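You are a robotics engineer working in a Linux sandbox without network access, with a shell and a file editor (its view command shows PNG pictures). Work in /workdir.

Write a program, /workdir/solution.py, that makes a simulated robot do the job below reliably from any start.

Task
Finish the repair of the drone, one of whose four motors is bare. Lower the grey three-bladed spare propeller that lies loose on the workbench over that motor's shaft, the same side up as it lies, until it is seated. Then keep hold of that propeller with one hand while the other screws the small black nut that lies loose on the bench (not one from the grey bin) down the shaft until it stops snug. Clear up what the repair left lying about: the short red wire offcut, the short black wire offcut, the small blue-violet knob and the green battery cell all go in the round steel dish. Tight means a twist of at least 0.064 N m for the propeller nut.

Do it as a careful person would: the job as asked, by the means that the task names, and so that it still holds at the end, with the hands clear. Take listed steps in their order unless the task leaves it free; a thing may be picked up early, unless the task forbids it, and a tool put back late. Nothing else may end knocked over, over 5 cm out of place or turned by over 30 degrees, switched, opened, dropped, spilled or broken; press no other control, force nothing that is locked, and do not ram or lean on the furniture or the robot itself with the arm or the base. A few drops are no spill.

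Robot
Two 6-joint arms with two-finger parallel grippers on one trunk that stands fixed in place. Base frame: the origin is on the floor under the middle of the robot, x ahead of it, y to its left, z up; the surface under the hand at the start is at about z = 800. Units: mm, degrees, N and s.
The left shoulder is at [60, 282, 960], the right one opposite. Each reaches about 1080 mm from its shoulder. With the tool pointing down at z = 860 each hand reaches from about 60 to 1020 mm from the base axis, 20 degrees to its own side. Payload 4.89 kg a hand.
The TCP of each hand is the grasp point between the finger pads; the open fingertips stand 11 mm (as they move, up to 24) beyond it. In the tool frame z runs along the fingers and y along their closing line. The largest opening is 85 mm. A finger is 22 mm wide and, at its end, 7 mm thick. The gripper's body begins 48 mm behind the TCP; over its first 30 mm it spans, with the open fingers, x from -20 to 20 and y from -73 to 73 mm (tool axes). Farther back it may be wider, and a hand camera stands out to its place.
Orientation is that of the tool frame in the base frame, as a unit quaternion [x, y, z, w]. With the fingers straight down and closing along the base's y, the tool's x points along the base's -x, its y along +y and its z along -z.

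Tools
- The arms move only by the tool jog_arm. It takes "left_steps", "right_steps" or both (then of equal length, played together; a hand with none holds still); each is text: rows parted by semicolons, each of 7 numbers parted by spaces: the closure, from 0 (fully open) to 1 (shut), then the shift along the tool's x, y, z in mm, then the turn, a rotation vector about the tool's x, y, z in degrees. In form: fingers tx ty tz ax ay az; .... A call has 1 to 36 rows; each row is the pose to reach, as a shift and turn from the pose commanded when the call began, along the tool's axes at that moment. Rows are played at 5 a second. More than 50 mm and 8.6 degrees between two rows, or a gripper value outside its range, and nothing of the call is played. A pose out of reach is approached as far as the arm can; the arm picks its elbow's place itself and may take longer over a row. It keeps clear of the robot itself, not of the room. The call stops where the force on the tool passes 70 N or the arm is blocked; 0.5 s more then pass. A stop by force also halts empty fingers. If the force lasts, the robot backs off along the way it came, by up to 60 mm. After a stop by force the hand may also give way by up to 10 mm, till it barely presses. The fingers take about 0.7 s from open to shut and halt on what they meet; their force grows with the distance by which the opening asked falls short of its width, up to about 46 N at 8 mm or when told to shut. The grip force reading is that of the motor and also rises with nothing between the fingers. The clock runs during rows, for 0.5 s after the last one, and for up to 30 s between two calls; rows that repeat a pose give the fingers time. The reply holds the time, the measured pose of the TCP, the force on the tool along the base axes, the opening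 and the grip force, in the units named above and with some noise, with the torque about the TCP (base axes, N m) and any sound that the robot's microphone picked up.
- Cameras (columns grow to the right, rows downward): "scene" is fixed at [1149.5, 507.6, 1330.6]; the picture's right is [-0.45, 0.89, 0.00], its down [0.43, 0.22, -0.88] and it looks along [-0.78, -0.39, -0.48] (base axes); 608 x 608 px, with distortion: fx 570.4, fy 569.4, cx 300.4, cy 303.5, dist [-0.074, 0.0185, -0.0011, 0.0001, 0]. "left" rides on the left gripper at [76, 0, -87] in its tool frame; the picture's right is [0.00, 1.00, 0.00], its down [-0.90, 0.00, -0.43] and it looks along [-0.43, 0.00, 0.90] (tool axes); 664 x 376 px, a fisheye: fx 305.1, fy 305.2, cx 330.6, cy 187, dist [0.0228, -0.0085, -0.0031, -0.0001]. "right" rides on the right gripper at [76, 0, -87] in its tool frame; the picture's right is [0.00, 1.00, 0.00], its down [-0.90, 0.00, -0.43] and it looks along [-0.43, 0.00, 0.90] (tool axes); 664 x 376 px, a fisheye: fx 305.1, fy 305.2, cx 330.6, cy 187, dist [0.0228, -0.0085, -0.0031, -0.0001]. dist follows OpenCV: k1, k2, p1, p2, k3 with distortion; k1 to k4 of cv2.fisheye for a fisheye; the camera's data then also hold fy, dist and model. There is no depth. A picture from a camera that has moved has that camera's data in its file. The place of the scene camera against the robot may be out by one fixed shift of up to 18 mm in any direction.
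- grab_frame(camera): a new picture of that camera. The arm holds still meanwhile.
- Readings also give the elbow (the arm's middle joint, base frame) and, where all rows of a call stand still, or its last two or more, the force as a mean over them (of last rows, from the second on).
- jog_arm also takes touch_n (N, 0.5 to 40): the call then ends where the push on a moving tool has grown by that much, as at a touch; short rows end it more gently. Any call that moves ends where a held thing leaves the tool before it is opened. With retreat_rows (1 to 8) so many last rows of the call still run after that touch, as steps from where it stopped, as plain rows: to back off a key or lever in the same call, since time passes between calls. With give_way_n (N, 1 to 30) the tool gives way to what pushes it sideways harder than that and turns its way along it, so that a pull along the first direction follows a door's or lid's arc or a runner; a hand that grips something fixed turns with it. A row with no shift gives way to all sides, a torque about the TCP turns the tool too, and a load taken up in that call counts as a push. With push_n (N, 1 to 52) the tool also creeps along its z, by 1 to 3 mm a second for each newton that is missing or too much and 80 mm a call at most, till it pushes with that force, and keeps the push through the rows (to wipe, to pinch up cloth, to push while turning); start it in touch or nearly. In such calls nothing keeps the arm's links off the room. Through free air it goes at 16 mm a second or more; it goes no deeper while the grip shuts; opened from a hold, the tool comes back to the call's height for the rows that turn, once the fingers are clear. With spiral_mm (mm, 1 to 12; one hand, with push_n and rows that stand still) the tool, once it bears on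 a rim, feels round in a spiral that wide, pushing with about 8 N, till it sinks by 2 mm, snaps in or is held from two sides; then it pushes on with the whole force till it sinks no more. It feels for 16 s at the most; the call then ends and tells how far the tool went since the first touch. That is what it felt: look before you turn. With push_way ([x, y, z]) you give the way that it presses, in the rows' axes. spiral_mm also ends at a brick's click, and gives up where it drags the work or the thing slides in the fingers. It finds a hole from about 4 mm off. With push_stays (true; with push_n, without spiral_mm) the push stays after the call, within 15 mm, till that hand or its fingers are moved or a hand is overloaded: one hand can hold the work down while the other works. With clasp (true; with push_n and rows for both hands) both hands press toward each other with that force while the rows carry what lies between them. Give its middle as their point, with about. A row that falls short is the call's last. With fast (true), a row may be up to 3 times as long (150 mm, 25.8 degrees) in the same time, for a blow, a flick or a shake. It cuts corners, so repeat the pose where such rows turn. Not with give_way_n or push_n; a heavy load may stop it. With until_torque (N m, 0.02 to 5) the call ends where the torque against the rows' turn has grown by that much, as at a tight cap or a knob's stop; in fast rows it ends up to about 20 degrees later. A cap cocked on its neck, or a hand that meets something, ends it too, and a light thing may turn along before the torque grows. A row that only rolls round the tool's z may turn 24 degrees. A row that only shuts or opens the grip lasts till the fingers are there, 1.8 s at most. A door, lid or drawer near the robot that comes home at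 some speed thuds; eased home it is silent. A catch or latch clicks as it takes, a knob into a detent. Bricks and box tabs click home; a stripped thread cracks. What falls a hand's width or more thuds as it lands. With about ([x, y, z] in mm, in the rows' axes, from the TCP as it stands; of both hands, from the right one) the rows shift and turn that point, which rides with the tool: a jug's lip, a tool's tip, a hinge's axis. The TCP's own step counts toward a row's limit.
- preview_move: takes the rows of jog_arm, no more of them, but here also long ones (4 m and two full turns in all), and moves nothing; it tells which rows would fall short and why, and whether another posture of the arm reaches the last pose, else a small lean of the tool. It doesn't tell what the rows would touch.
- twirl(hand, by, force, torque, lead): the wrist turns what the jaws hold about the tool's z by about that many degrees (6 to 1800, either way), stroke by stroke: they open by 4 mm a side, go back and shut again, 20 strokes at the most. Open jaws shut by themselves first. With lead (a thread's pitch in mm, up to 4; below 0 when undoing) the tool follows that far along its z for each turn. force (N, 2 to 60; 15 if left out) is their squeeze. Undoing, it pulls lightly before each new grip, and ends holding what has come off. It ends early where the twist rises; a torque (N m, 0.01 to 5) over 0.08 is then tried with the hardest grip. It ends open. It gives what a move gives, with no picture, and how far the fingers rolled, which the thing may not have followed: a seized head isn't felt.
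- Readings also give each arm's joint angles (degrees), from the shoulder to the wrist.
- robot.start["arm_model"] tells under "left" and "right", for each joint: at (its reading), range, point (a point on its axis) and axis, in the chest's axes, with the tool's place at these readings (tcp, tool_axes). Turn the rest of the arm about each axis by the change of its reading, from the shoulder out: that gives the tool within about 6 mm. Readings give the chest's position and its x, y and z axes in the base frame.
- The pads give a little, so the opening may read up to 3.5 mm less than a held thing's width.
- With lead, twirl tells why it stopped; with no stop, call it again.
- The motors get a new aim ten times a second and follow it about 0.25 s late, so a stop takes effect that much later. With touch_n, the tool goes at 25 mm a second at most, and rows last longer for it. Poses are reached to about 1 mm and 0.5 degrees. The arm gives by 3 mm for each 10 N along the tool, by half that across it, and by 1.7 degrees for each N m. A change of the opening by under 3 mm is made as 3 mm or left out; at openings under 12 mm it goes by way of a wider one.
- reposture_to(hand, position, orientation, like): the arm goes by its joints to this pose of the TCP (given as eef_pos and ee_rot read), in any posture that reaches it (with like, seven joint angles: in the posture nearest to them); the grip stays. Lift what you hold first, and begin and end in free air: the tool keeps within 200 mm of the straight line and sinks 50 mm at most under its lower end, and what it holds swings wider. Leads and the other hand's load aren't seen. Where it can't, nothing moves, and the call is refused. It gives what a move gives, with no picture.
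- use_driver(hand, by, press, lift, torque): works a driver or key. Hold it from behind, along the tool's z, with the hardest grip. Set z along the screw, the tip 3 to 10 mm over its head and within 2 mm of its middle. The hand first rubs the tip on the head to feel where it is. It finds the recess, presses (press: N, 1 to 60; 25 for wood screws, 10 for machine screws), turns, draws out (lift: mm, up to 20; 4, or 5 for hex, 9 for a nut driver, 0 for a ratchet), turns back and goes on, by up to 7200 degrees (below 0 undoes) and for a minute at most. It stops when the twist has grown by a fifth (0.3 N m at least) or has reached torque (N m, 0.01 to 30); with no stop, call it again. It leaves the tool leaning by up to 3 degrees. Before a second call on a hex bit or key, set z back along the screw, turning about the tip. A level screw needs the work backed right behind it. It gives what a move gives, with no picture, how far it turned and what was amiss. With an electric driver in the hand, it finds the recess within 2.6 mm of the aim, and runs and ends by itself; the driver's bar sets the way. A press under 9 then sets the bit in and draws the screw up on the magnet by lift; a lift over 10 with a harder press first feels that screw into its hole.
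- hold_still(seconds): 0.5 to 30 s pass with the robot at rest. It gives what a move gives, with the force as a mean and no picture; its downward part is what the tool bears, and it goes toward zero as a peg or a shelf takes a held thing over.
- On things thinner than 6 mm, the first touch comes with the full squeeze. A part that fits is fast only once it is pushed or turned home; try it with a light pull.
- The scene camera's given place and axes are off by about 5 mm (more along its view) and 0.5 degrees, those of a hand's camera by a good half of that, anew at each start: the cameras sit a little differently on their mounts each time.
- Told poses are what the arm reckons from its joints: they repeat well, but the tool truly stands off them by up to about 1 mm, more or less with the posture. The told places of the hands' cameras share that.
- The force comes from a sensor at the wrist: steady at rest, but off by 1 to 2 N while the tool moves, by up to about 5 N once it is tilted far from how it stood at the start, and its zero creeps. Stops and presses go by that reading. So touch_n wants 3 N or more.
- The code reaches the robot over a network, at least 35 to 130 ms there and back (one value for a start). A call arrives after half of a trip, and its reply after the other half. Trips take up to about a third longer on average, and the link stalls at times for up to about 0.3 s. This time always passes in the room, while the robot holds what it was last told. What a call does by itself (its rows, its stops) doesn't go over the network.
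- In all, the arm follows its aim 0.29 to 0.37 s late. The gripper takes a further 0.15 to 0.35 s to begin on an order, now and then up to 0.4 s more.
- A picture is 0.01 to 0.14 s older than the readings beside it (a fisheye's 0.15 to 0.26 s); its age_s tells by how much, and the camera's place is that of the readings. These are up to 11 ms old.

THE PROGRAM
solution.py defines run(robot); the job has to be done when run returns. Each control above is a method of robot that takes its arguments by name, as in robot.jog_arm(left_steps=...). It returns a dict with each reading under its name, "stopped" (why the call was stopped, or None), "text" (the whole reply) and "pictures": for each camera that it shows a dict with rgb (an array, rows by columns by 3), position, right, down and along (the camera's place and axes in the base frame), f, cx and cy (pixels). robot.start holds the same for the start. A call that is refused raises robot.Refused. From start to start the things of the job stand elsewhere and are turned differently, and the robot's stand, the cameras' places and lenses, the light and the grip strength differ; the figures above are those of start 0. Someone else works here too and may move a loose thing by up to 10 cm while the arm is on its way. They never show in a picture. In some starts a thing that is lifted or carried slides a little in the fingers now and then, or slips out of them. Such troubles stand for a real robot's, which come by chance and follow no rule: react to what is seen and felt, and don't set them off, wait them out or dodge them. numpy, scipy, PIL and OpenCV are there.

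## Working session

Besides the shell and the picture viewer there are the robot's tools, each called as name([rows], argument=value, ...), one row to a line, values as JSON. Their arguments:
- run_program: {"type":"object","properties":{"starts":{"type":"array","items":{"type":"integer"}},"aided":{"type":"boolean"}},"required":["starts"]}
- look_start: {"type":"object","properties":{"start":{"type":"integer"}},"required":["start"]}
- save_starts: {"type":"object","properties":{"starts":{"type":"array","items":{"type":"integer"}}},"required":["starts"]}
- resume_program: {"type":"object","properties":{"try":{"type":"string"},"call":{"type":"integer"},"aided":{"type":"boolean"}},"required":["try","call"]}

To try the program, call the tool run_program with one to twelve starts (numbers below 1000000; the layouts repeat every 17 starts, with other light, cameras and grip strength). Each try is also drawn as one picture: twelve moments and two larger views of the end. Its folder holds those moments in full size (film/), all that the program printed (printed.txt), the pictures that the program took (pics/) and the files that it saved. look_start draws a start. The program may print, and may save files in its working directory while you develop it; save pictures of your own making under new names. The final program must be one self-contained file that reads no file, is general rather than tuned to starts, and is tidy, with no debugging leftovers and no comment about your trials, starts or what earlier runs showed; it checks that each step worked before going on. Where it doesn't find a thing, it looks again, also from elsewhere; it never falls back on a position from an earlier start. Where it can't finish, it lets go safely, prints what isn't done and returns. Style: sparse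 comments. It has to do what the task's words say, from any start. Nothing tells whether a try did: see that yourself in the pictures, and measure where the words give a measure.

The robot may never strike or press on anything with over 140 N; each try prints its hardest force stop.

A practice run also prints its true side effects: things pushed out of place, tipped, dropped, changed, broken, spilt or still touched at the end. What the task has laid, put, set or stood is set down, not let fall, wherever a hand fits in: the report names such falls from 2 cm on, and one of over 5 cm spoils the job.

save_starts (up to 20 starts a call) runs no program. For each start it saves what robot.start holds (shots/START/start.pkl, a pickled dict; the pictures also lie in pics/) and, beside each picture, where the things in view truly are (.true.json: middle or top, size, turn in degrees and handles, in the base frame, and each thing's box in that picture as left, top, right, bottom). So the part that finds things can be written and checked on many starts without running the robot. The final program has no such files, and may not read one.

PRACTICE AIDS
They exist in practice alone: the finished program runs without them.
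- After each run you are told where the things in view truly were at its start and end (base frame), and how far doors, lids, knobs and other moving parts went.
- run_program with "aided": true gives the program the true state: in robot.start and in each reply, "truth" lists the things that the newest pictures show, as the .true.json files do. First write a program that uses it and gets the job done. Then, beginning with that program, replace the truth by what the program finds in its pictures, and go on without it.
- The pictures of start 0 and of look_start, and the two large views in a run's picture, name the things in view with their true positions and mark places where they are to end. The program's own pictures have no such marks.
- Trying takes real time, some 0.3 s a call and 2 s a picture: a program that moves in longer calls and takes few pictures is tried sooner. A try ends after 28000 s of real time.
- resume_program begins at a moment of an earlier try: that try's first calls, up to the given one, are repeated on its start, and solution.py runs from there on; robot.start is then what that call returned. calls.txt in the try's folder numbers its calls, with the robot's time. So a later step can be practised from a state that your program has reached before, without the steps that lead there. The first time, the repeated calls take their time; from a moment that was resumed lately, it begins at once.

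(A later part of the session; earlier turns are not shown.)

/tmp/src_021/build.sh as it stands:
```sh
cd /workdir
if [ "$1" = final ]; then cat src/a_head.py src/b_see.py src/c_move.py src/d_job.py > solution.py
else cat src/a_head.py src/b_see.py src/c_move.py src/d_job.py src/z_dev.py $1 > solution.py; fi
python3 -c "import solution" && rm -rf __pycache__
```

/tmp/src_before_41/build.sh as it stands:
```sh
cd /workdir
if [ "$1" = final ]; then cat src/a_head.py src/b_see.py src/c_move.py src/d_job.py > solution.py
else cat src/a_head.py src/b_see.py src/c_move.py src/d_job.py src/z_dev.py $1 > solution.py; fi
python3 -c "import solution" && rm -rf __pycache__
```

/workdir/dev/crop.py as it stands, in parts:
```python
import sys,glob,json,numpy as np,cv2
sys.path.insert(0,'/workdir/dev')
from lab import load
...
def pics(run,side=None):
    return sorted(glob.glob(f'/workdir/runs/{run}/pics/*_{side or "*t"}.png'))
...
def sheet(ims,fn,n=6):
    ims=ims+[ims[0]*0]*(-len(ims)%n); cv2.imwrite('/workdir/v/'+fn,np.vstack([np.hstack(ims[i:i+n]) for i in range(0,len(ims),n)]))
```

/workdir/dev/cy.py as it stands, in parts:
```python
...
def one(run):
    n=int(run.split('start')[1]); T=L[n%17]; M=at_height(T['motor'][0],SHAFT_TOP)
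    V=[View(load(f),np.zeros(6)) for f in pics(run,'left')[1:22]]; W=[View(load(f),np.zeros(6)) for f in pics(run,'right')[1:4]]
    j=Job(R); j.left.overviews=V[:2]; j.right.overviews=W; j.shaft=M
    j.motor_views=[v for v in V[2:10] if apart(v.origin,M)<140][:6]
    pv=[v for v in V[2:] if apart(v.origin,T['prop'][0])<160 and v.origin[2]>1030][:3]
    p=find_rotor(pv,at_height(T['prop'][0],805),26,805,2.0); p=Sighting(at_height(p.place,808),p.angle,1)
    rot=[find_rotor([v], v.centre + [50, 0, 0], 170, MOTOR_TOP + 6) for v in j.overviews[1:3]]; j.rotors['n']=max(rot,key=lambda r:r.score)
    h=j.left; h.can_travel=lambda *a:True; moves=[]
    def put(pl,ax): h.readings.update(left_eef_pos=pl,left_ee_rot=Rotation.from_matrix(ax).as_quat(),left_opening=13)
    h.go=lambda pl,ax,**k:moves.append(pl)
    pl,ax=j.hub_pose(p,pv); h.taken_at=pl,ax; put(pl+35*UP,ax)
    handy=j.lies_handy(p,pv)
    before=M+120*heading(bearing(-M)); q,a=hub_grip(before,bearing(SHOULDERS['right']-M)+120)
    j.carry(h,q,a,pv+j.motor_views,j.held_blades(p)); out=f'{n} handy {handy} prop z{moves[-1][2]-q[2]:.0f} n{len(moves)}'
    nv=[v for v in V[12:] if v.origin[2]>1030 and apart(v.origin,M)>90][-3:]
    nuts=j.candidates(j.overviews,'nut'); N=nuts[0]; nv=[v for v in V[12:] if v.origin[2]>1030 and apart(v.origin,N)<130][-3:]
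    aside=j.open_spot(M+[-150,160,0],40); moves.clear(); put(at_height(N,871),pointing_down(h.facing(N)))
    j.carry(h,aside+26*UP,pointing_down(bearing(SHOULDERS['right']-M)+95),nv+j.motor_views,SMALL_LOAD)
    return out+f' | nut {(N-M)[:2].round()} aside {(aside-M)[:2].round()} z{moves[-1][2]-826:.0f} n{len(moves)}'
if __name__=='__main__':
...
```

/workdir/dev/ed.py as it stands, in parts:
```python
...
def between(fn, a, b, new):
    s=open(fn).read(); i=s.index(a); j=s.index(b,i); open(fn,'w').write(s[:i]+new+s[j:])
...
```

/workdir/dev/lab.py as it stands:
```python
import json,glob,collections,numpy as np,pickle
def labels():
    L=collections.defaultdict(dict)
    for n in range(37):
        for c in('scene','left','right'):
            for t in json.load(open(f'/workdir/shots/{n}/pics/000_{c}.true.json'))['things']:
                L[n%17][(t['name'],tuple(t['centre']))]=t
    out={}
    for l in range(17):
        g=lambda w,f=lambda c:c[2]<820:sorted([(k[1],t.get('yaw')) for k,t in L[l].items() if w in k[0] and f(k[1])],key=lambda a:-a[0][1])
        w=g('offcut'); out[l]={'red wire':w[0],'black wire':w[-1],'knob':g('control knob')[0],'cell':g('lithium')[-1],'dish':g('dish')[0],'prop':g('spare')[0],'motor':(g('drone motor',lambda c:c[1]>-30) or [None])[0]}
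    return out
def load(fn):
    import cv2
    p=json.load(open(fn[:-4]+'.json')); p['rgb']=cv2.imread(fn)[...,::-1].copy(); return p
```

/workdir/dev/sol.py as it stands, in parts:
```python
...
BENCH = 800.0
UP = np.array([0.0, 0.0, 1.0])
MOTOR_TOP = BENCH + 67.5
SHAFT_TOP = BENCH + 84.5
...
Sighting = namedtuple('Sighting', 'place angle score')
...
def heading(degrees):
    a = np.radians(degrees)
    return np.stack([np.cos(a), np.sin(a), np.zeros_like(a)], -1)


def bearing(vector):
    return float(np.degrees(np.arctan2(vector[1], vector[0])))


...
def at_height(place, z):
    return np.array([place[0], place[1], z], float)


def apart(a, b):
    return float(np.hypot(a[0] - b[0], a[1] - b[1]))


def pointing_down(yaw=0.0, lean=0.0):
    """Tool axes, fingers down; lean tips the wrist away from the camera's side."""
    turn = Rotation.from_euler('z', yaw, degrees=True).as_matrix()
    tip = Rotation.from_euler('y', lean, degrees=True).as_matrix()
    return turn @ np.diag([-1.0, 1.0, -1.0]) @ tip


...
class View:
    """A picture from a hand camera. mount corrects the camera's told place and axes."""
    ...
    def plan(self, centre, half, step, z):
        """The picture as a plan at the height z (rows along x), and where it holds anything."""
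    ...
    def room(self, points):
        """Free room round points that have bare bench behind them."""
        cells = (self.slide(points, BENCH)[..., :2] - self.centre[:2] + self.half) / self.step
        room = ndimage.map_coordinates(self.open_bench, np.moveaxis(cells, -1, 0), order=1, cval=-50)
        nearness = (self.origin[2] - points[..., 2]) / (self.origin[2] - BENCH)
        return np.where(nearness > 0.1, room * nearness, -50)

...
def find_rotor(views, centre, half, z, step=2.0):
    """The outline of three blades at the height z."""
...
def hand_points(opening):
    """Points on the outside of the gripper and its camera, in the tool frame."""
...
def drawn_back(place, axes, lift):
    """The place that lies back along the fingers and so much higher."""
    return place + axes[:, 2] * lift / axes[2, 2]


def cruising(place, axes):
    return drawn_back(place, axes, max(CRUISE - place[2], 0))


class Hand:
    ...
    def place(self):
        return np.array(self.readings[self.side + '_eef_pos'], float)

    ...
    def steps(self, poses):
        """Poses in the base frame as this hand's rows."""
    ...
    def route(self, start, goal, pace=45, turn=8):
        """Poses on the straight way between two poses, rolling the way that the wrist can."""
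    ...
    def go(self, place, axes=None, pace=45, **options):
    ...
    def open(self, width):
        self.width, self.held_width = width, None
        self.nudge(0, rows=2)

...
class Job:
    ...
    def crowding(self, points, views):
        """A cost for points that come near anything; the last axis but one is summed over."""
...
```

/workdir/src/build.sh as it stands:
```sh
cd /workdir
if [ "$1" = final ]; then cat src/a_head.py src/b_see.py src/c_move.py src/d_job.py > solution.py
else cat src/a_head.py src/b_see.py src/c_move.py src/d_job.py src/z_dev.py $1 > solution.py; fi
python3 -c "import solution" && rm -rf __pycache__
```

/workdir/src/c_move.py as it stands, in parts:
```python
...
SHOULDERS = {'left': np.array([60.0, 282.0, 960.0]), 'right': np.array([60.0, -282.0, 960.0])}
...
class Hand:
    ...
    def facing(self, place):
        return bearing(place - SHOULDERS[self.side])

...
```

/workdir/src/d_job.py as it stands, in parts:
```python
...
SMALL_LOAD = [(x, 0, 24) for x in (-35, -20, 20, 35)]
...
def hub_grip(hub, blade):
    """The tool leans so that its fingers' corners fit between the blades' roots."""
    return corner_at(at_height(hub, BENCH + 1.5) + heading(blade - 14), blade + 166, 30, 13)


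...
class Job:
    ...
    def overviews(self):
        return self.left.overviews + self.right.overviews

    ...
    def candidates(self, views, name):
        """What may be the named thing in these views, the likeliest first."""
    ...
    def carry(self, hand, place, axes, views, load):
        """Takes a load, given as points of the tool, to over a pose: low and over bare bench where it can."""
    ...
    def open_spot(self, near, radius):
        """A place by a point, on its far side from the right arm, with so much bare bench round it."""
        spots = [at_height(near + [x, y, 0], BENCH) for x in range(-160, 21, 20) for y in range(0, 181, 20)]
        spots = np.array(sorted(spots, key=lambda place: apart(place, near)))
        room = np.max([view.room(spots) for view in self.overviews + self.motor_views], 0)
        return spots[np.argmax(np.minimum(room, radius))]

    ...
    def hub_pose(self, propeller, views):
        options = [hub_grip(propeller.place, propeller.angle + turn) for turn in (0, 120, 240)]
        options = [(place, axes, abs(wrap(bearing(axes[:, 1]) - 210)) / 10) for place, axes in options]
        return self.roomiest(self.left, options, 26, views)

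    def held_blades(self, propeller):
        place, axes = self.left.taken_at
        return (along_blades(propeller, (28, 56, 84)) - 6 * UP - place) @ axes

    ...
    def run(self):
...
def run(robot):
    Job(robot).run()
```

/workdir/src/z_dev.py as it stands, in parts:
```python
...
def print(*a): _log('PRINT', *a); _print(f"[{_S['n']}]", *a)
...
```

```bash
cd /workdir; sed -n 380,699p src/d_job.py; cat src/z_dev.py; cat dev/e24.py
```

```text
        if sunk() < least or apart(bore, self.shaft) > 3.5:
            hand.nudge(6 * UP)
            caught = hand.force[2] < rest - 4
            if not caught:
                hand.go(hand.place + (sunk() + 10) * UP, pace=5)
                return 0
            hand.nudge(-4 * UP)
        self.shaft = bore
        return max(sunk(), least)

    def press_until_snap(self, rest, most):
        hand = self.left
        for _ in range(12):
            if hand.snapped or hand.force[2] - rest > most:
                break
            hand.nudge(-2.6 * UP, rows=2)
        hand.nudge(0.45 * max(hand.force[2] - rest, 0) * UP)

    def press_hub(self):
        """Pushes the hub home with the fingertips on either side of the shaft."""
        hand = self.left
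        axes = pointing_down(hand.facing(self.shaft))
        hand.width = 8.0
        hand.travel(self.shaft + (finger_reach(8) + 7) * UP, axes)
        hand.settle(self.shaft + (finger_reach(8) + 3) * UP)
        rest = hand.force[2]
        hand.reach(hand.place - 14 * UP, pace=1.5, touch_n=6)
        self.press_until_snap(rest, 48)
        hand.rise()

    def put_on_propeller(self):
        hand = self.left
        propeller, views, hub = self.take_propeller()
        before_motor = self.shaft + 120 * heading(bearing(-self.shaft))
        place, axes = hub_grip(before_motor, bearing(SHOULDERS['right'] - self.shaft) + 120)
        self.carry(hand, place, axes, views + self.motor_views, self.held_blades(propeller))
        hand.go(at_height(hand.place, (self.beside_shaft(axes) - axes @ hub)[2]), axes, pace=15)
        rest, hand.snapped = hand.force[2], False
        for _ in range(3):
            hub = self.aim_hub(hub, axes)
            if self.lower_onto_shaft(hub - HUB_HEIGHT * axes.T @ UP, axes, 16, 5):
                break
        else:
            raise Trouble('the hub does not go over the shaft')
        hand.held_width = None
        self.press_until_snap(rest, 28)
        hand.open(26)
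        hand.go(hand.place + 40 * UP, pace=10)

    def mounted_propeller(self):
        """Looks for the propeller on the motor, and follows the drone if that has been shifted."""
        place = self.shaft
        for _ in range(2):
            views = [self.view_of(self.left, place, twist) for twist in (90, 0)]
            rotor = find_rotor(views, place, 8, MOTOR_TOP + 5.5, 1.0)
            if rotor.score > 0.25:
                tops = [find_shaft_top(view, rotor.place, 3) for view in views]
                places = [top.place for top in tops if top.score > 0.33] or [rotor.place]
                self.shaft, self.rotors['spare'] = at_height(np.mean(places, 0), SHAFT_TOP), rotor
                return rotor
            place = find_rotor(views, place, 90, MOTOR_TOP + 5.5).place
        return None

    def fit_propeller(self):
        if self.shaft is None:
            self.find_shaft()
        if 'propeller' not in self.lifted or not self.mounted_propeller():
            self.put_on_propeller()
        if not self.left.snapped:
            self.press_hub()
        self.rotor = self.mounted_propeller()
        if not self.rotor:
            raise Trouble('the propeller is not on the motor')
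        if not self.left.snapped:
            print('The propeller is on the shaft, but was not heard to snap home.')

    # ------------------------------------------------------------ the nut

    def hold_propeller(self):
        hand = self.right
        towards = bearing(SHOULDERS['right'] - self.shaft)
        place, axes = blade_grip(self.shaft, towards + wrap(self.rotor.angle - towards, 120))
        self.rotor = None
        hand.width = 40
        hand.travel(place - 40 * axes[:, 2], axes)
        hand.go(place, axes, pace=5, touch_n=8)
        hand.width = 11
        hand.nudge(0, rows=4)
        self.check_hold()

    def check_hold(self):
        if self.right.opening < 12.5:
            raise Trouble('the blade is not between the fingers')

    def let_go_of_propeller(self):
        hand = self.right
        if hand.place[2] < CRUISE - 5:
            hand.open(40)
        hand.park()

    def aim_nut(self, depth, axes):
        """Holds the nut over the shaft and measures both in one picture; gives the nut's foot in the tool."""
        hand = self.left
        hand.travel(at_height(self.shaft, BENCH + 150), axes)
        view = hand.look()
        top = find_shaft_top(view, self.shaft, 20)
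        if top.score < 0.36:
            top = find_shaft_top(view, self.shaft, 2.5)
        if top.score < 0.22:
            raise Trouble('the shaft is not where it was')
        self.shaft = top.place
        offset, clearness = nut_in_fingers(view, hand.place, hand.axes, depth - 3.5)
        if clearness > 0.15 and abs(offset) > 5:
            raise Trouble('the nut has shifted in the fingers')
        return np.array([offset if clearness > 0.15 else 0.0, 0.0, depth])

    def nut_stands_handy(self):
        """Whether the hand can come straight down on the nut, and feels it no taller than it is on end."""
        hand = self.left
        nut, views = self.locate(hand, 'nut')
        place, axes = self.roomiest(hand, self.grips(hand, 'nut', nut, ANY_LEAN), GRIPS['nut'].width, views)
        if axes[2, 2] > -0.99:
            return False
        hand.width = 0.0
        hand.travel(place + 50 * UP, axes)
        hand.go(place + 15 * UP, axes, pace=5, touch_n=8)
        hand.reach(place + 4 * UP, pace=1, touch_n=4)
        return hand.place[2] - finger_reach(0) < BENCH + NUT_HEIGHT + 0.5

    def tip_nut_over(self):
        """Lets the held nut down on open bench at a steep lean, so that it comes to lie another way."""
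        hand = self.left
        spots = [np.array([x, y, BENCH + 1]) for x in range(360, 561, 40) for y in range(20, 421, 40)]
        options = [(*corner_at(point, hand.facing(point) + twist, 60, 9), 0)
                   for point in spots for twist in (-90, -45, 0, 45, 90)]
        hand.rise()
        place, axes = self.roomiest(hand, options, 60, self.overviews)
        hand.travel(at_height(place, CRUISE), axes)
        hand.go(place + 25 * UP, axes, pace=15)
        hand.set_down(place, axes)
        self.last_seen['nut'] = place + finger_reach(9) * axes[:, 2]
        hand.go(at_height(place, CRUISE), pace=15)

    def put_on_nut(self, axes):
        hand = self.left
        for _ in range(8):
            if 'nut' not in self.lifted or self.nut_stands_handy():
                break
            self.take(hand, 'nut', ANY_LEAN)
            self.tip_nut_over()
        _, views = self.take(hand, 'nut')
        depth, self.nut_turns = hand.taken_at[0][2] - BENCH, 0.0
        aside = self.open_spot(self.shaft + [-150, 160, 0], 40)
        self.carry(hand, aside + depth * UP, axes, views + self.motor_views, SMALL_LOAD)
        self.hold_propeller()
        for _ in range(3):
            sunk = self.lower_onto_shaft(self.aim_nut(depth, axes), axes, 8.5, 2.6)
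            if sunk > 7:
                hand.rise()
                self.let_go_of_propeller()
                self.tip_nut_over()
                raise Trouble('it was upside down and passed the thread')
            if sunk:
                return
        raise Trouble('the nut does not go over the shaft')

    def nut_level(self, turns):
        """The TCP's place for gripping the nut after so many turns."""
        to_go = THREAD_PITCH * np.clip(THREAD_TURNS - turns, 0, THREAD_TURNS)
        return at_height(self.shaft, MOTOR_TOP + HUB_HEIGHT + to_go + GRIPS['nut'].tips + finger_reach(9))

    def nut_is_on_shaft(self, axes):
        hand = self.left
        hand.width = 20
        hand.travel(self.shaft + (finger_reach(9) + 6) * UP, axes)
        hand.go(self.nut_level(THREAD_TURNS - 1), axes, pace=2, touch_n=6)
        hand.open(0)
        width = hand.opening
        hand.open(16)
        return 6.5 < width < 10.5

    def turn_nut(self, degrees):
        """Tells whether the nut came to a stop."""
        hand = self.left
        self.check_hold()
        stopped = hand.use(self.robot.twirl, hand='left', by=degrees, force=20, torque=TIGHT,
                           lead=float(np.copysign(THREAD_PITCH, degrees)))
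        self.nut_turns += np.copysign(hand.readings['fingers rolled'], degrees) / 360
        if stopped and 'twist' not in stopped:
            raise Trouble(stopped)
        return bool(stopped)

    def screw_down(self):
        hand, eased = self.left, False
        hand.open(16)
        for _ in range(6):
            hand.settle(self.nut_level(self.nut_turns))
            if self.turn_nut(1080):
                if eased or self.nut_turns > THREAD_TURNS - 1.5:
                    return
                self.turn_nut(-270)
                eased = True
        raise Trouble('the nut does not get tight')

    def fit_nut(self):
        axes = pointing_down(bearing(SHOULDERS['right'] - self.shaft) + 95)
        self.rotor = self.rotor or self.mounted_propeller()
        if not self.rotor:
            raise Trouble('the propeller is not on the motor')
        if 'nut' in self.lifted and self.nut_is_on_shaft(axes):
            self.hold_propeller()
        else:
            self.put_on_nut(axes)
        self.screw_down()
        self.left.rise()
        self.let_go_of_propeller()

    # ------------------------------------------------------------ clearing up

    def placings(self, name, middle):
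        """Poses of the loaded right hand that put the thing's middle near its slot in the dish."""
        hand = self.right
        lean = np.degrees(np.arcsin(hand.taken_at[1][2, 0]))
        x, y, direction = SLOTS[name]
        for share, turn, skew in itertools.product((1, 0.8, 0.5), (0, 180), (0, -15, 15, -45, 45, 90)):
            axes = pointing_down(direction + turn + skew, lean)
            place = at_height(self.dish + [share * x, share * y, 0], DISH_FLOOR + KINDS[name].height) - axes @ middle
            roll = abs(hand.twist(place, axes) - hand.twist(hand.place, hand.axes))
            yield place, axes, 300 * (1 - share) + 3 * abs(skew) + roll / 20

    def follow_dish(self, view):
        """Tells whether the dish still stands where it did, and keeps track of it."""
        dish = find_dish(view, self.dish, 110)
        stayed = apart(dish.place, self.dish) < 5
        if dish.score < (0.2 if stayed else 0.36):
            self.dish = None
            raise Trouble('the dish is not where it was')
        if not stayed:
            self.dish = self.last_seen['dish'] = dish.place
        return stayed

    def lies_in_dish(self, name):
        kind = KINDS[name]
        for twist in (0, 120):
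            view = self.view_of(self.right, self.dish, twist)
            self.follow_dish(view)
            x, y = square(view.half + 1e-6, view.step)
            middle = view.slide(at_height(self.dish, DISH_FLOOR + kind.height), BENCH) - view.centre
            mask = view.colours[kind.colour]
            if kind.colour == 'dark':
                light = view.tint.mean(2)
                mask = mask & (light < 0.65 * cv2.morphologyEx(light, cv2.MORPH_CLOSE, disc(5 / view.step)))
            mask = mask & (np.hypot(x - middle[0], y - middle[1]) < FLOOR_RADIUS)
            if patches(mask, 0.6 * kind.length[0] * kind.thickness[0] / view.step ** 2).any():
                return True
        return False

    def clear_away(self, name):
        hand = self.right
        if self.dish is None:
            self.dish = self.locate(hand, 'dish')[0].place
        if name in self.lifted and self.lies_in_dish(name):
            return
        thing, views = self.take(hand, name)
        middle = hand.taken_at[1].T @ (thing.place - hand.taken_at[0]) * [1, 0, 1]
        for _ in range(3):
            place, axes = self.roomiest(hand, self.placings(name, middle), hand.opening + 8, views)
            self.carry(hand, place, axes, views, SMALL_LOAD)
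            views.append(hand.look())
            if self.follow_dish(views[-1]):
                break
        else:
            raise Trouble('the dish is not clear to see')
        hand.set_down(place, axes)
        if not self.lies_in_dish(name):
            raise Trouble('it is not in the dish')

    # ------------------------------------------------------------ the whole

    def attempt(self, title, step, name=None, tries=10):
        for _ in range(tries):
            try:
                step()
                return True
            except (Trouble, self.robot.Refused) as trouble:
                print(f'{title}: {trouble}')
                if isinstance(trouble, Slipped):
                    self.last_seen[name] = (self.right if name in SLOTS else self.left).place
                self.get_clear(name)
        print(f'NOT DONE: {title}')
        return False

    def get_clear(self, name):
        for _ in range(3):
            try:
                if name == 'nut':
                    if self.left.held_width is None:
                        self.left.back_off()
                    self.left.rise()
                    self.let_go_of_propeller()
                self.left.back_off()
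                self.right.back_off()
                return
            except (Trouble, self.robot.Refused) as trouble:
                print(f'getting clear: {trouble}')

    def run(self):
        self.attempt('look over the bench', self.survey)
        if self.attempt('fit the propeller', self.fit_propeller, 'propeller'):
            self.attempt('screw down the nut', self.fit_nut, 'nut')
        else:
            print('NOT DONE: screw down the nut')
        self.attempt('move the left hand away', self.left.park)
        for name in SLOTS:
            self.attempt(f'put the {name} in the dish', lambda: self.clear_away(name), name)
        self.attempt('move the right hand away', self.right.park)


def run(robot):
    Job(robot).run()


# ==== DEV TAIL
import time as _t, functools as _f, traceback as _tb
np.set_printoptions(precision=2, suppress=True, linewidth=200)
_S = {'n': 0, 'truth': [], 'clock': 0}
def _short(x):
    if isinstance(x, Sighting): return f'S({x.place} a{x.angle:.0f} s{x.score:.2f})'
    if isinstance(x, np.ndarray):
        if x.shape == (3, 3): return f'yaw{wrap(bearing(x[:,1])-90):.0f}/lean{np.degrees(np.arcsin(x[2,0])):.0f}'
        return str(x) if x.size < 9 else 'arr'
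    if isinstance(x, (tuple, list)): return '(' + ','.join(_short(i) for i in x[:6]) + ')'
    if isinstance(x, (float, np.floating)): return f'{x:.2f}'
    if isinstance(x, (str, int, bool, np.bool_, type(None))): return str(x)
    return '_'
_print = print
def _log(*a):
    with open('log.txt', 'a') as f: _print(f"[{_S['n']} {_S['clock']:.0f}s]", *a, file=f)
def print(*a): _log('PRINT', *a); _print(f"[{_S['n']}]", *a)
def _trace(owner, name, args=True):
    fn = owner[name] if isinstance(owner, dict) else getattr(owner, name)
    @_f.wraps(fn)
    def w(*a, **k):
        r = fn(*a, **k); _log(name, _short([x for x in a if isinstance(x, str)]) if args else '', '->', _short(r)); return r
    owner.__setitem__(name, w) if isinstance(owner, dict) else setattr(owner, name, w)
for _n in ('find_spokes', 'find_rotor', 'find_dish', 'find_hub', 'find_shaft_top', 'nut_in_fingers'): _trace(globals(), _n)
for _n in ('agreed', 'roomiest', 'aim_hub', 'aim_nut', 'lower_onto_shaft', 'lies_in_dish', 'attempt', 'nut_is_on_shaft', 'nut_stands_handy', 'lies_handy', 'open_spot'): _trace(Job, _n)
_cal = Hand.calibrate
def _c(self, marks):
    r = _cal(self, marks)
    e = [View(v.picture, self.mount).pixel(at_height(r, p[2])) - v.pixel(p) for v, p in marks]
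    _log('calibrate', self.side, self.mount, r, 'n', len(marks), 'res', np.abs(e).max().round(2)); return r
Hand.calibrate = _c
_crowd = Job.crowding
def _cr(self, *a, **k):
    r = _crowd(self, *a, **k); _log('crowding min/median/max', _short((r.min(), np.median(r), r.max()))); return r
Job.crowding = _cr
class _Robot:
    def __init__(s, r): s.r = r; s.start = r.start; s.Refused = r.Refused
    def __getattr__(s, name):
        def call(**k):
            r = getattr(s.r, name)(**k); _S['n'] += 1; _S['clock'] = r.get('clock', _S['clock'])
            if name == 'preview_move':
                if 'short' in r['text']: _log('  preview', r['text'].split(':')[2].split(';')[0])
                return r
            if r.get('truth') and name == 'grab_frame':
                t = [(q['name'][-9:], *[round(c) for c in q['centre']], q.get('yaw'), q.get('tilt')) for q in r['truth']
                     if any(w in q['name'] for w in ('spare', 'offcut', 'control knob', 'lithium', 'dish', 'propeller'))]
                new = [q for q in t if q not in _S['truth']]; _S['truth'] += new
                if new: _log('TRUTH', new)
            if name != 'grab_frame':
                h = k.get('hand') or ('left' if 'left_steps' in k else 'right')
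                ex = [l for l in r['text'].split('\n') if l and not l.startswith(('left', 'right', 'chest', 'clock'))]
                opt = {a: b for a, b in k.items() if not a.endswith('steps') and a not in ('push_way', 'hand')}
                opt.pop('fast', 0)
                if ex or opt or r[h + '_eef_pos'][2] < 925:
                    _log(' ', h[0], opt or '', r[h + '_eef_pos'], 'F', r[h + '_force'], 'op', r[h + '_opening'], *ex)
            return r
        return call
def run(robot):
    t0 = _t.time(); Job(_Robot(robot)).run(); print('real', round(_t.time() - t0), 'cpu', round(_t.process_time()), 'clock', _S['clock'])

_run = run
def run(robot):
    k = int(abs(robot.start['left_eef_pos'][0]) * 10) % 3
    _log('inject', k)
    if k == 0:
        fp = Job.fit_propeller
        def fit(self):
            fp(self); self.shaft = self.shaft + [35, -40, 0]; self.rotor = None
        Job.fit_propeller = fit
    if k == 1:
        hp = Job.hold_propeller
        def hold(self):
            hp(self); self.shaft = self.shaft + [7, -9, 0]
        Job.hold_propeller = hold
    _run(robot)
```

```bash
cd /workdir; cat dev/crop.py | head -60; cat dev/ed.py; cat > dev/cy2.py <<'EOF'
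import sys; sys.path.insert(0,'/workdir/dev')
from crop import *
import lab, os
cv2.setNumThreads(1)
L=lab.labels()
np.set_printoptions(precision=0,suppress=True,linewidth=220)
class R: start={}
def one(run):
    n=int(run.split('start')[1]); T=L[n%17]; M=at_height(T['motor'][0],SHAFT_TOP)
    V=[View(load(f),np.zeros(6)) for f in pics(run,'left')[1:22]]; W=[View(load(f),np.zeros(6)) for f in pics(run,'right')[1:4]]
    j=Job(R); j.left.overviews=V[:2]; j.right.overviews=W; j.shaft=M
    j.motor_views=[v for v in V[2:10] if apart(v.origin,M)<140][:6]
    pv=[v for v in V[2:] if apart(v.origin,T['prop'][0])<160 and v.origin[2]>1030][:3]
    p=find_rotor(pv,at_height(T['prop'][0],805),26,805,2.0); p=Sighting(at_height(p.place,808),p.angle,1)
    rot=[find_rotor([v], v.centre + [50, 0, 0], 170, MOTOR_TOP + 6) for v in j.overviews[1:3]]; j.rotors['n']=max(rot,key=lambda r:r.score)
    h=j.left; h.can_travel=lambda *a:True; moves=[]
    def put(pl,ax): h.readings.update(left_eef_pos=pl,left_ee_rot=Rotation.from_matrix(ax).as_quat(),left_opening=13)
    h.go=lambda pl,ax,**k:moves.append(pl)
    pl,ax=j.hub_pose(p,pv); h.taken_at=pl,ax; put(pl+35*UP,ax)
    cr=j.crowding
    def c(points,views):
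        r=cr(points,views); each=cr(points[:,:,None,:],views); k=np.argmax(r); w=np.argsort(-each[k])[:3]
        print('  ',r[::3], 'worst',k, (points[k,w]-at_height(M,800)).round().tolist(), w, len(points[0])); return r
    j.crowding=c
    print(n,'prop at',(p.place-M)[:2],'M',M)
    before=M+120*heading(bearing(-M)); q,a=hub_grip(before,bearing(SHOULDERS['right']-M)+120)
    j.carry(h,q,a,pv+j.motor_views,j.held_blades(p))
    nuts=j.candidates(j.overviews,'nut'); N=nuts[0]; nv=[v for v in V[12:] if v.origin[2]>1030 and apart(v.origin,N)<130][-3:]
    aside=j.open_spot(M+[-150,160,0],40); moves.clear(); put(at_height(N,871),pointing_down(h.facing(N)))
    print('nut',(N-M)[:2],'aside',(aside-M)[:2])
    j.carry(h,aside+26*UP,pointing_down(bearing(SHOULDERS['right']-M)+95),nv+j.motor_views,SMALL_LOAD)
for r in sys.argv[1:]: one(r)
EOF
python3 dev/cy2.py 042_start400 042_start405
```

```text
import sys,glob,json,numpy as np,cv2
sys.path.insert(0,'/workdir/dev')
from lab import load
from sol import *
def pics(run,side=None):
    return sorted(glob.glob(f'/workdir/runs/{run}/pics/*_{side or "*t"}.png'))
def crops(run,side,P,half,px=200,near=160,lo=0,hi=9999):
    out=[]
    for fn in pics(run,side):
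        k=int(fn.split('/')[-1].split('_')[0]); p=load(fn)
        if lo<=k<=hi and apart(p['position'],P)<near:
            v=View(p,np.zeros(6)); u=v.pixel(np.array(P,float)); s=half*305/np.linalg.norm(v.origin-P)
            if not(0<u[0]<664 and 0<u[1]<376): continue
            M=np.array([[px/2/s,0,px/2-u[0]*px/2/s],[0,px/2/s,px/2-u[1]*px/2/s]])
            im=cv2.warpAffine(p['rgb'],M,(px,px),flags=cv2.INTER_CUBIC)[...,::-1].copy()
            cv2.putText(im,str(k),(2,14),0,.5,(0,0,255),1); out.append(im)
    return out
def sheet(ims,fn,n=6):
    ims=ims+[ims[0]*0]*(-len(ims)%n); cv2.imwrite('/workdir/v/'+fn,np.vstack([np.hstack(ims[i:i+n]) for i in range(0,len(ims),n)]))
def sub(fn, a, b):
    s=open(fn).read(); assert s.count(a)==1,(fn,s.count(a),a); open(fn,'w').write(s.replace(a,b))
def between(fn, a, b, new):
    s=open(fn).read(); i=s.index(a); j=s.index(b,i); open(fn,'w').write(s[:i]+new+s[j:])
A,B,C,D,Z=['/workdir/src/'+n+'.py' for n in('a_head','b_see','c_move','d_job','z_dev')]
400 prop at [-342.  334.] M [702. -23. 884.]
   [  59.   43.    1.    0.  279. 2213. 1596. 1150.  429.    5.    0.    0.    0.] worst 15 [[-275.0, 206.0, 67.0], [-264.0, 191.0, 78.0], [-270.0, 199.0, 72.0]] [53 61 57] 191
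   [  24.   11.    0.   11.  314. 2012. 5397. 7145. 2882.  175.    0.    0.    0.    0.] worst 21 [[-262.0, 137.0, 36.0], [-268.0, 133.0, 36.0], [-289.0, 125.0, 47.0]] [15 14 29] 191
   [  40.   14.    0.    0.    0.  145.  151.  890. 1191.  544.   57.    0.    0.    0.] worst 24 [[-147.0, 196.0, 79.0], [-155.0, 205.0, 72.0], [-250.0, 133.0, 37.0]] [ 73  65 187] 191
   [  32.    0.    0.   59.  217.  326. 1243.  657.  707.  766.  457.  420.   84.    0.    0.    0.] worst 19 [[-310.0, 133.0, 48.0], [-316.0, 141.0, 42.0], [-314.0, 139.0, 58.0]] [23 19 35] 191
   [  11.   46.    0.    0.    0.  163.  665. 1134. 3308. 5113. 2955.  667.  305.    0.    0.    0.] worst 26 [[-136.0, 200.0, 78.0], [-139.0, 191.0, 69.0], [-154.0, 210.0, 67.0]] [60 49 53] 191
   [   0.    0.    0.    0.   30. 1520.  296.  335.  145.    0.    0.    0.    7.] worst 16 [[-251.0, 208.0, 62.0], [-266.0, 206.0, 72.0], [-272.0, 201.0, 72.0]] [14 28 29] 191
   [   0.    0.    0.    2.    0.  721.  873. 2180.  944.    0.    0.    0.    0.   28.] worst 20 [[-284.0, 127.0, 72.0], [-273.0, 135.0, 72.0], [-296.0, 130.0, 67.0]] [24 22 21] 191
   [  0.   0.   0.   0.   0.  22. 171. 213. 144.  76. 144.   0.   0.  28.] worst 17 [[-266.0, 213.0, 62.0], [-199.0, 238.0, 78.0], [-203.0, 243.0, 88.0]] [186  31  43] 191
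   [  1.   0.   0.   0.   0. 162. 392.   0.   0. 144. 284.   0.   0.   0.   0.  28.] worst 18 [[-299.0, 127.0, 62.0], [-319.0, 155.0, 72.0], [-323.0, 160.0, 83.0]] [189  23  35] 191
   [   0.    0.    0.    0.    0.    1.  127.  503. 1424. 4385. 1688.  510.   31.    0.    0.   28.] worst 27 [[-129.0, 216.0, 62.0], [-135.0, 211.0, 62.0], [-139.0, 216.0, 72.0]] [15 14 26] 191
   [0. 0. 0. 0. 0. 0. 0. 0. 0. 0. 0. 0. 0.] worst 0 [[-339.0, 355.0, 243.0], [-364.0, 337.0, 243.0], [-326.0, 336.0, 244.0]] [0 1 2] 191
nut [-181.  -29.] aside [-150.  160.]
   [ 0.  0.  0.  0.  0. 35. 81.] worst 19 [[-122.0, 190.0, 89.0], [-116.0, 177.0, 89.0], [-109.0, 165.0, 89.0]] [85 77 69] 186
   [  0.   0.   0.   0.   0.   0.   0. 104.] worst 23 [[-122.0, 190.0, 89.0], [-116.0, 177.0, 89.0], [-109.0, 165.0, 89.0]] [85 77 69] 186
   [  0.   0.   0.   0. 144. 125.   0.  38.] worst 23 [[-122.0, 190.0, 89.0], [-116.0, 177.0, 89.0], [-109.0, 165.0, 89.0]] [85 77 69] 186
   [  0.   0.   0.   0.   0.   8.  16.   0.   0. 104. 232.] worst 29 [[-135.0, 170.0, 71.0], [-128.0, 161.0, 89.0], [-115.0, 183.0, 89.0]] [49 75 85] 186
   [   0.    0.    0.  169.  297.  595. 2073. 1626.   89.    1.  232.] worst 19 [[-242.0, 115.0, 46.0], [-242.0, 129.0, 46.0], [-248.0, 124.0, 46.0]] [20 25 24] 186
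   [0. 0. 0. 0. 0. 0. 0.] worst 19 [[-132.0, 157.0, 84.0], [-137.0, 167.0, 71.0], [-137.0, 167.0, 84.0]] [29 21 33] 186
   [ 0.  0.  0.  0.  0.  0.  0. 19.] worst 22 [[-133.0, 158.0, 84.0], [-138.0, 168.0, 71.0], [-138.0, 168.0, 84.0]] [33 25 37] 186
   [0. 0. 0. 0. 0. 0. 0. 0.] worst 23 [[-132.0, 157.0, 84.0], [-137.0, 167.0, 71.0], [-137.0, 167.0, 84.0]] [29 21 33] 186
   [ 0.  0.  0.  0.  0.  0.  0.  0.  0.  5. 51.] worst 29 [[-130.0, 160.0, 84.0], [-135.0, 170.0, 71.0], [-135.0, 170.0, 84.0]] [33 25 37] 186
   [  0.   0.   0.  11.  56.   2. 147.   7.   0.   0.  51.] worst 19 [[-259.0, 128.0, 72.0], [-242.0, 129.0, 71.0], [-248.0, 124.0, 71.0]] [184  25  24] 186
   [0. 0. 0. 0. 0. 0. 0.] worst 0 [[-244.0, 11.0, 228.0], [-226.0, 35.0, 228.0], [-260.0, 23.0, 217.0]] [0 1 2] 186
405 prop at [-234.  358.] M [702. -23. 884.]
   [138.  16.  15.  43. 148. 423. 409. 296. 299.  95.   0.   0.] worst 17 [[-125.0, 173.0, 84.0], [-229.0, 112.0, 37.0], [-213.0, 136.0, 37.0]] [ 89 187 186] 191
   [ 102.   11.    4.    6.  296. 1914. 3462. 2707.  602.  288.    0.    0.    0.] worst 19 [[-225.0, 148.0, 36.0], [-231.0, 153.0, 36.0], [-253.0, 160.0, 42.0]] [15 14 21] 191
   [ 129.  158.  177.  732. 1740. 1650. 1858. 1430.  410.  288.    0.    0.    0.] worst 13 [[-142.0, 276.0, 72.0], [-139.0, 266.0, 72.0], [-144.0, 261.0, 67.0]] [68 67 53] 191
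   [ 130.    7.   13.   17.  646. 1184. 1647. 2346. 4559. 3064.  447.   15.    0.    0.    0.] worst 25 [[-255.0, 116.0, 36.0], [-262.0, 120.0, 36.0], [-285.0, 122.0, 42.0]] [15 14 21] 191
   [  90.  229.  962. 3849. 8699. 7863. 6146. 5474. 2252.  549.  388.    0.    0.    0.    0.] worst 13 [[-127.0, 254.0, 36.0], [-129.0, 262.0, 36.0], [-142.0, 281.0, 42.0]] [15 14 21] 191
   [  8.  25.  35.   8.  82.  53.   4.  44. 144.   0.   0.] worst 14 [[-245.0, 142.0, 62.0], [-178.0, 217.0, 92.0], [-210.0, 171.0, 204.0]] [187  52   2] 191
   [   6.    0.    2.    1.  844. 1291.  393.   23.  288.    0.    1.    4.] worst 14 [[-259.0, 195.0, 72.0], [-263.0, 202.0, 72.0], [-239.0, 191.0, 78.0]] [24 25 30] 191
   [  10.   37.  146.   65.  224. 1196. 1166. 1204.   79.    0.    0.    4.] worst 17 [[-107.0, 196.0, 83.0], [-112.0, 202.0, 83.0], [-138.0, 206.0, 78.0]] [39 38 33] 191
   [  3.   0.   0.   0. 206. 356.  28. 377. 955. 165.   1.   0.   0.   4.] worst 24 [[-262.0, 125.0, 62.0], [-274.0, 131.0, 62.0], [-240.0, 136.0, 62.0]] [ 14  16 188] 191
   [   1.  238.  373. 2186. 3471. 2508. 2138. 2125.  108.    4.   12.    0.    0.    4.] worst 11 [[-134.0, 256.0, 62.0], [-135.0, 264.0, 62.0], [-131.0, 286.0, 72.0]] [15 14 29] 191
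   [0. 0. 0. 0. 0. 0. 0. 0. 0. 0.] worst 0 [[-226.0, 318.0, 243.0], [-207.0, 341.0, 243.0], [-244.0, 333.0, 244.0]] [0 1 2] 191
nut [-179.  -29.] aside [-150.  160.]
   [ 0.  0.  0.  0.  0. 33. 79.] worst 19 [[-122.0, 190.0, 89.0], [-116.0, 177.0, 89.0], [-109.0, 165.0, 89.0]] [85 77 69] 186
   [  0.   0.   0.   0.   0.   0.   0. 133.] worst 23 [[-122.0, 190.0, 89.0], [-116.0, 177.0, 89.0], [-109.0, 165.0, 89.0]] [85 77 69] 186
   [  0.   0.   0.   0. 218. 102.   0.  24.] worst 23 [[-122.0, 190.0, 89.0], [-116.0, 177.0, 89.0], [-109.0, 165.0, 89.0]] [85 77 69] 186
   [  0.   0.   0.   0.   0.   6.   7.   0.   0. 116. 225.] worst 29 [[-115.0, 183.0, 89.0], [-109.0, 171.0, 89.0], [-128.0, 161.0, 89.0]] [85 77 75] 186
   [   0.    0.    0.  383.  393.  447. 1650. 1380.   98.    1.  225.] worst 19 [[-241.0, 115.0, 46.0], [-235.0, 120.0, 46.0], [-248.0, 124.0, 46.0]] [20 21 24] 186
   [0. 0. 0. 0. 0. 0. 0.] worst 19 [[-132.0, 157.0, 84.0], [-137.0, 167.0, 71.0], [-142.0, 176.0, 71.0]] [29 21 25] 186
   [ 0.  0.  0.  0.  0.  0.  0. 16.] worst 22 [[-133.0, 158.0, 84.0], [-138.0, 168.0, 71.0], [-201.0, 224.0, 177.0]] [33 25  2] 186
   [0. 0. 0. 0. 1. 0. 0. 0.] worst 23 [[-132.0, 157.0, 84.0], [-137.0, 167.0, 71.0], [-142.0, 176.0, 71.0]] [29 21 25] 186
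   [ 0.  0.  0.  0.  0.  0.  0.  0.  0. 10. 36.] worst 29 [[-130.0, 160.0, 84.0], [-135.0, 170.0, 71.0], [-137.0, 156.0, 84.0]] [33 25 32] 186
   [  0.   0.   1. 169. 224.   0.  74.   3.   0.   0.  36.] worst 10 [[-253.0, 68.0, 84.0], [-260.0, 45.0, 84.0], [-254.0, 51.0, 71.0]] [36 31 18] 186
   [0. 0. 0. 0. 0. 0. 0.] worst 0 [[-243.0, 11.0, 228.0], [-225.0, 35.0, 228.0], [-259.0, 23.0, 217.0]] [0 1 2] 186
```

```bash
cd /workdir; ls runs | tail -20; ls runs/042_start403; cat runs/042_start403/printed.txt | head -30; ls runs/042_start403/film
```

```text
039_start203
040_start203
041_start203
041_start207
041_start300
041_start301
041_start302
041_start303
042_start400
042_start401
042_start402
042_start403
042_start404
042_start405
042_start406
042_start407
042_start408
042_start409
042_start410
042_start411
calls.txt
film
film.png
pics
printed.txt
solution.py
fit the propeller: it slipped out of the fingers
fit the propeller: it slipped out of the fingers
fit the propeller: the left hand did not get there (stopped in row 4 (left hand): the force on the tool changed by as much as was asked; the commanded pose now lies on the row's line, as far along as the tool got)
fit the propeller: the motor is not where it was
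getting clear: the hand cannot get there
fit the propeller: it has been moved
fit the propeller: it has been moved
fit the propeller: it has been moved
fit the propeller: it has been moved
NOT DONE: fit the propeller
NOT DONE: screw down the nut
00_0s.png
01_25s.png
02_68s.png
03_95s.png
04_124s.png
05_174s.png
06_220s.png
07_309s.png
08_386s.png
09_479s.png
10_659s.png
11_699s.png
```

View /workdir/start0/pics/000_scene.png

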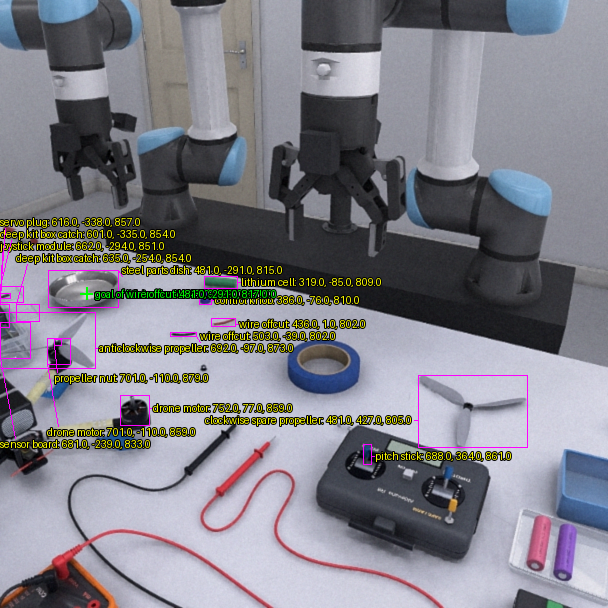

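```bash
cd /workdir; cat > /tmp/p.py <<'EOF'
import sys; sys.path.insert(0,'/workdir/dev')
from ed import *
between(D, "    def carry(self", "    def open_spot", '''    def carry(self, hand, place, axes, views, load):
        """Takes a load, given as points of the tool, to over a pose: low and over bare bench where it can."""
        shape, ways = np.concatenate([hand_points(hand.opening), load]), []
        for lift, detour in [*itertools.product((0, 25), range(-240, 241, 40)), (65, 0)]:
            start = drawn_back(hand.place, hand.axes, lift), hand.axes
            goal = drawn_back(place, axes, max(start[0][2] - place[2], 35)), axes
            direct = hand.route(start, goal, 10)
            halfway, half_turned = direct[len(direct) // 2]
            halfway = halfway + detour * heading(bearing(goal[0] - start[0]) + 90), half_turned
            poses = hand.route(start, halfway, 10) + hand.route(halfway, goal, 10)
            cost = self.crowding(np.array([p + shape @ a.T for p, a in poses]), views).max()
            ways.append((cost + 5 * lift + abs(detour) / 4, [start] * (lift > 0) + [halfway] * (detour != 0) + [goal]))
        ways.sort(key=lambda way: way[0])
        for pose in next((stops for _, stops in ways if hand.can_follow(stops)), ways[0][1]):
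            hand.go(*pose, pace=25)

''')
between(C, "    def can_travel(self", "    def park", '''    def can_follow(self, stops):
        starts = [(self.place, self.axes), *stops]
        poses = [pose for start, goal in zip(starts, stops) for pose in self.route(start, goal, 80, 25)]
        return 'fall short' not in self.robot.preview_move(**self.steps(poses))['text']

    def can_travel(self, place, axes):
        return self.can_follow([(cruising(self.place, self.axes), self.axes), (cruising(place, axes), axes),
                                (place, axes)])

''')
EOF
python3 /tmp/p.py; sh src/build.sh final; cp solution.py dev/sol.py
python3 - <<'EOF'
s=open('/workdir/dev/cy.py').read()
s=s.replace("h.can_travel=lambda *a:True;","h.can_travel=h.can_follow=lambda *a:True;")
s=s.replace("prop z{moves[-1][2]-q[2]:.0f} n{len(moves)}'","prop {(p.place-M)[:2].round()} z{moves[-1][2]-q[2]:.0f} via {[(m-M)[:2].round().tolist() for m in moves[:-1]]}'")
s=s.replace("z{moves[-1][2]-826:.0f} n{len(moves)}'","z{moves[-1][2]-826:.0f} via {[(m-M)[:2].round().tolist() for m in moves[:-1]]}'")
open('/workdir/dev/cy.py','w').write(s)
EOF
time python3 dev/cy.py 042 041
```

```text
203 handy True prop [-271.  366.] z100 via [[-233.0, 355.0]] | nut [-179.  -31.] aside [-150.  160.] z70 via [[-179.0, -31.0], [-203.0, 80.0]]
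207 handy True prop [-358.  300.] z100 via [[-325.0, 279.0]] | nut [-182.  -28.] aside [-150.  160.] z45 via []
300 handy True prop [-389.  302.] z35 via [[-379.0, 49.0]] | nut [-187.  -25.] aside [-150.  160.] z45 via []
301 handy True prop [-328.  392.] z100 via [[-290.0, 382.0]] | nut [-184.  -28.] aside [-150.  160.] z45 via []
302 handy True prop [-280.  390.] z100 via [[-306.0, 419.0]] | nut [-182.  -26.] aside [-150.  160.] z45 via []
303 handy False prop [-233.  359.] z100 via [[-220.0, 396.0]] | nut [-183.  -30.] aside [-150.  160.] z110 via [[-183.0, -30.0]]
400 handy True prop [-342.  334.] z100 via [[-366.0, 366.0]] | nut [-181.  -29.] aside [-150.  160.] z70 via [[-181.0, -29.0]]
401 handy True prop [-356.  353.] z35 via [[-376.0, 91.0]] | nut [-188.  -35.] aside [-150.  160.] z110 via [[-188.0, -35.0]]
402 handy True prop [-386.  303.] z35 via [[-378.0, 50.0]] | nut [-183.  -28.] aside [-150.  160.] z45 via []
404 handy True prop [-279.  393.] z60 via [[-284.0, 377.0], [-395.0, 117.0]] | nut [-178.  -28.] aside [-150.  160.] z45 via []
405 handy True prop [-234.  358.] z60 via [[-223.0, 346.0]] | nut [-179.  -29.] aside [-150.  160.] z70 via [[-179.0, -29.0]]
406 handy True prop [-340.  335.] z100 via [[-341.0, 374.0]] | nut [-183.  -29.] aside [-150.  160.] z70 via [[-183.0, -29.0]]
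407 handy True prop [-271.  366.] z100 via [[-233.0, 355.0]] | nut [-182.  -32.] aside [-150.  160.] z70 via [[-182.0, -32.0]]
408 handy True prop [-272.  359.] z100 via [[-248.0, 390.0]] | nut [-183.  -31.] aside [-150.  160.] z70 via [[-183.0, -31.0]]
410 handy True prop [-333.  409.] z100 via [[-302.0, 432.0]] | nut [-186.  -29.] aside [-150.  160.] z45 via []
411 handy True prop [-356.  301.] z60 via [[-356.0, 317.0], [-339.0, 95.0]] | nut [-186.  -29.] aside [-150.  160.] z45 via []
real	1m37.089s
user	3m1.839s
sys	0m4.933s
```

```bash
cd /workdir; cat > dev/pl.py <<'EOF'
import sys; sys.path.insert(0,'/workdir/dev')
from crop import *
import lab
L=lab.labels()
ims=[]
for run in sys.argv[1:]:
    n=int(run.split('start')[1]); T=L[n%17]; M=at_height(T['motor'][0],SHAFT_TOP)
    V=[View(load(f),np.zeros(6)) for f in pics(run,'left')[1:22]]; W=[View(load(f),np.zeros(6)) for f in pics(run,'right')[1:4]]
    c=M+[-220,150,0]
    im,seen=V[0].plan(c,330,1.2,BENCH); ims.append(np.clip(im*seen[...,None],0,255).astype(np.uint8)[::-1,::-1,::-1].copy())
    mv=[v for v in V[2:10] if apart(v.origin,M)<140][:6]
    pv=[v for v in V[2:] if apart(v.origin,T['prop'][0])<160 and v.origin[2]>1030][:3]
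    t=np.arange(-330,330+1e-6,1.2); x,y=np.meshgrid(c[0]+t,c[1]+t,indexing='ij')
    H=np.zeros(x.shape)
    for z in range(5,120,5):
        P=np.stack([x,y,np.full_like(x,BENCH+z)],-1)
        r=np.max([v.room(P) for v in V[:2]+W+mv+pv],0); H[r<0]=z
    ims.append(cv2.applyColorMap((H*2.2).astype(np.uint8),cv2.COLORMAP_JET)[::-1,::-1].copy())
sheet(ims,'pl.png',2)
EOF
python3 dev/pl.py 042_start400 042_start408
```

```text
(no output)
```

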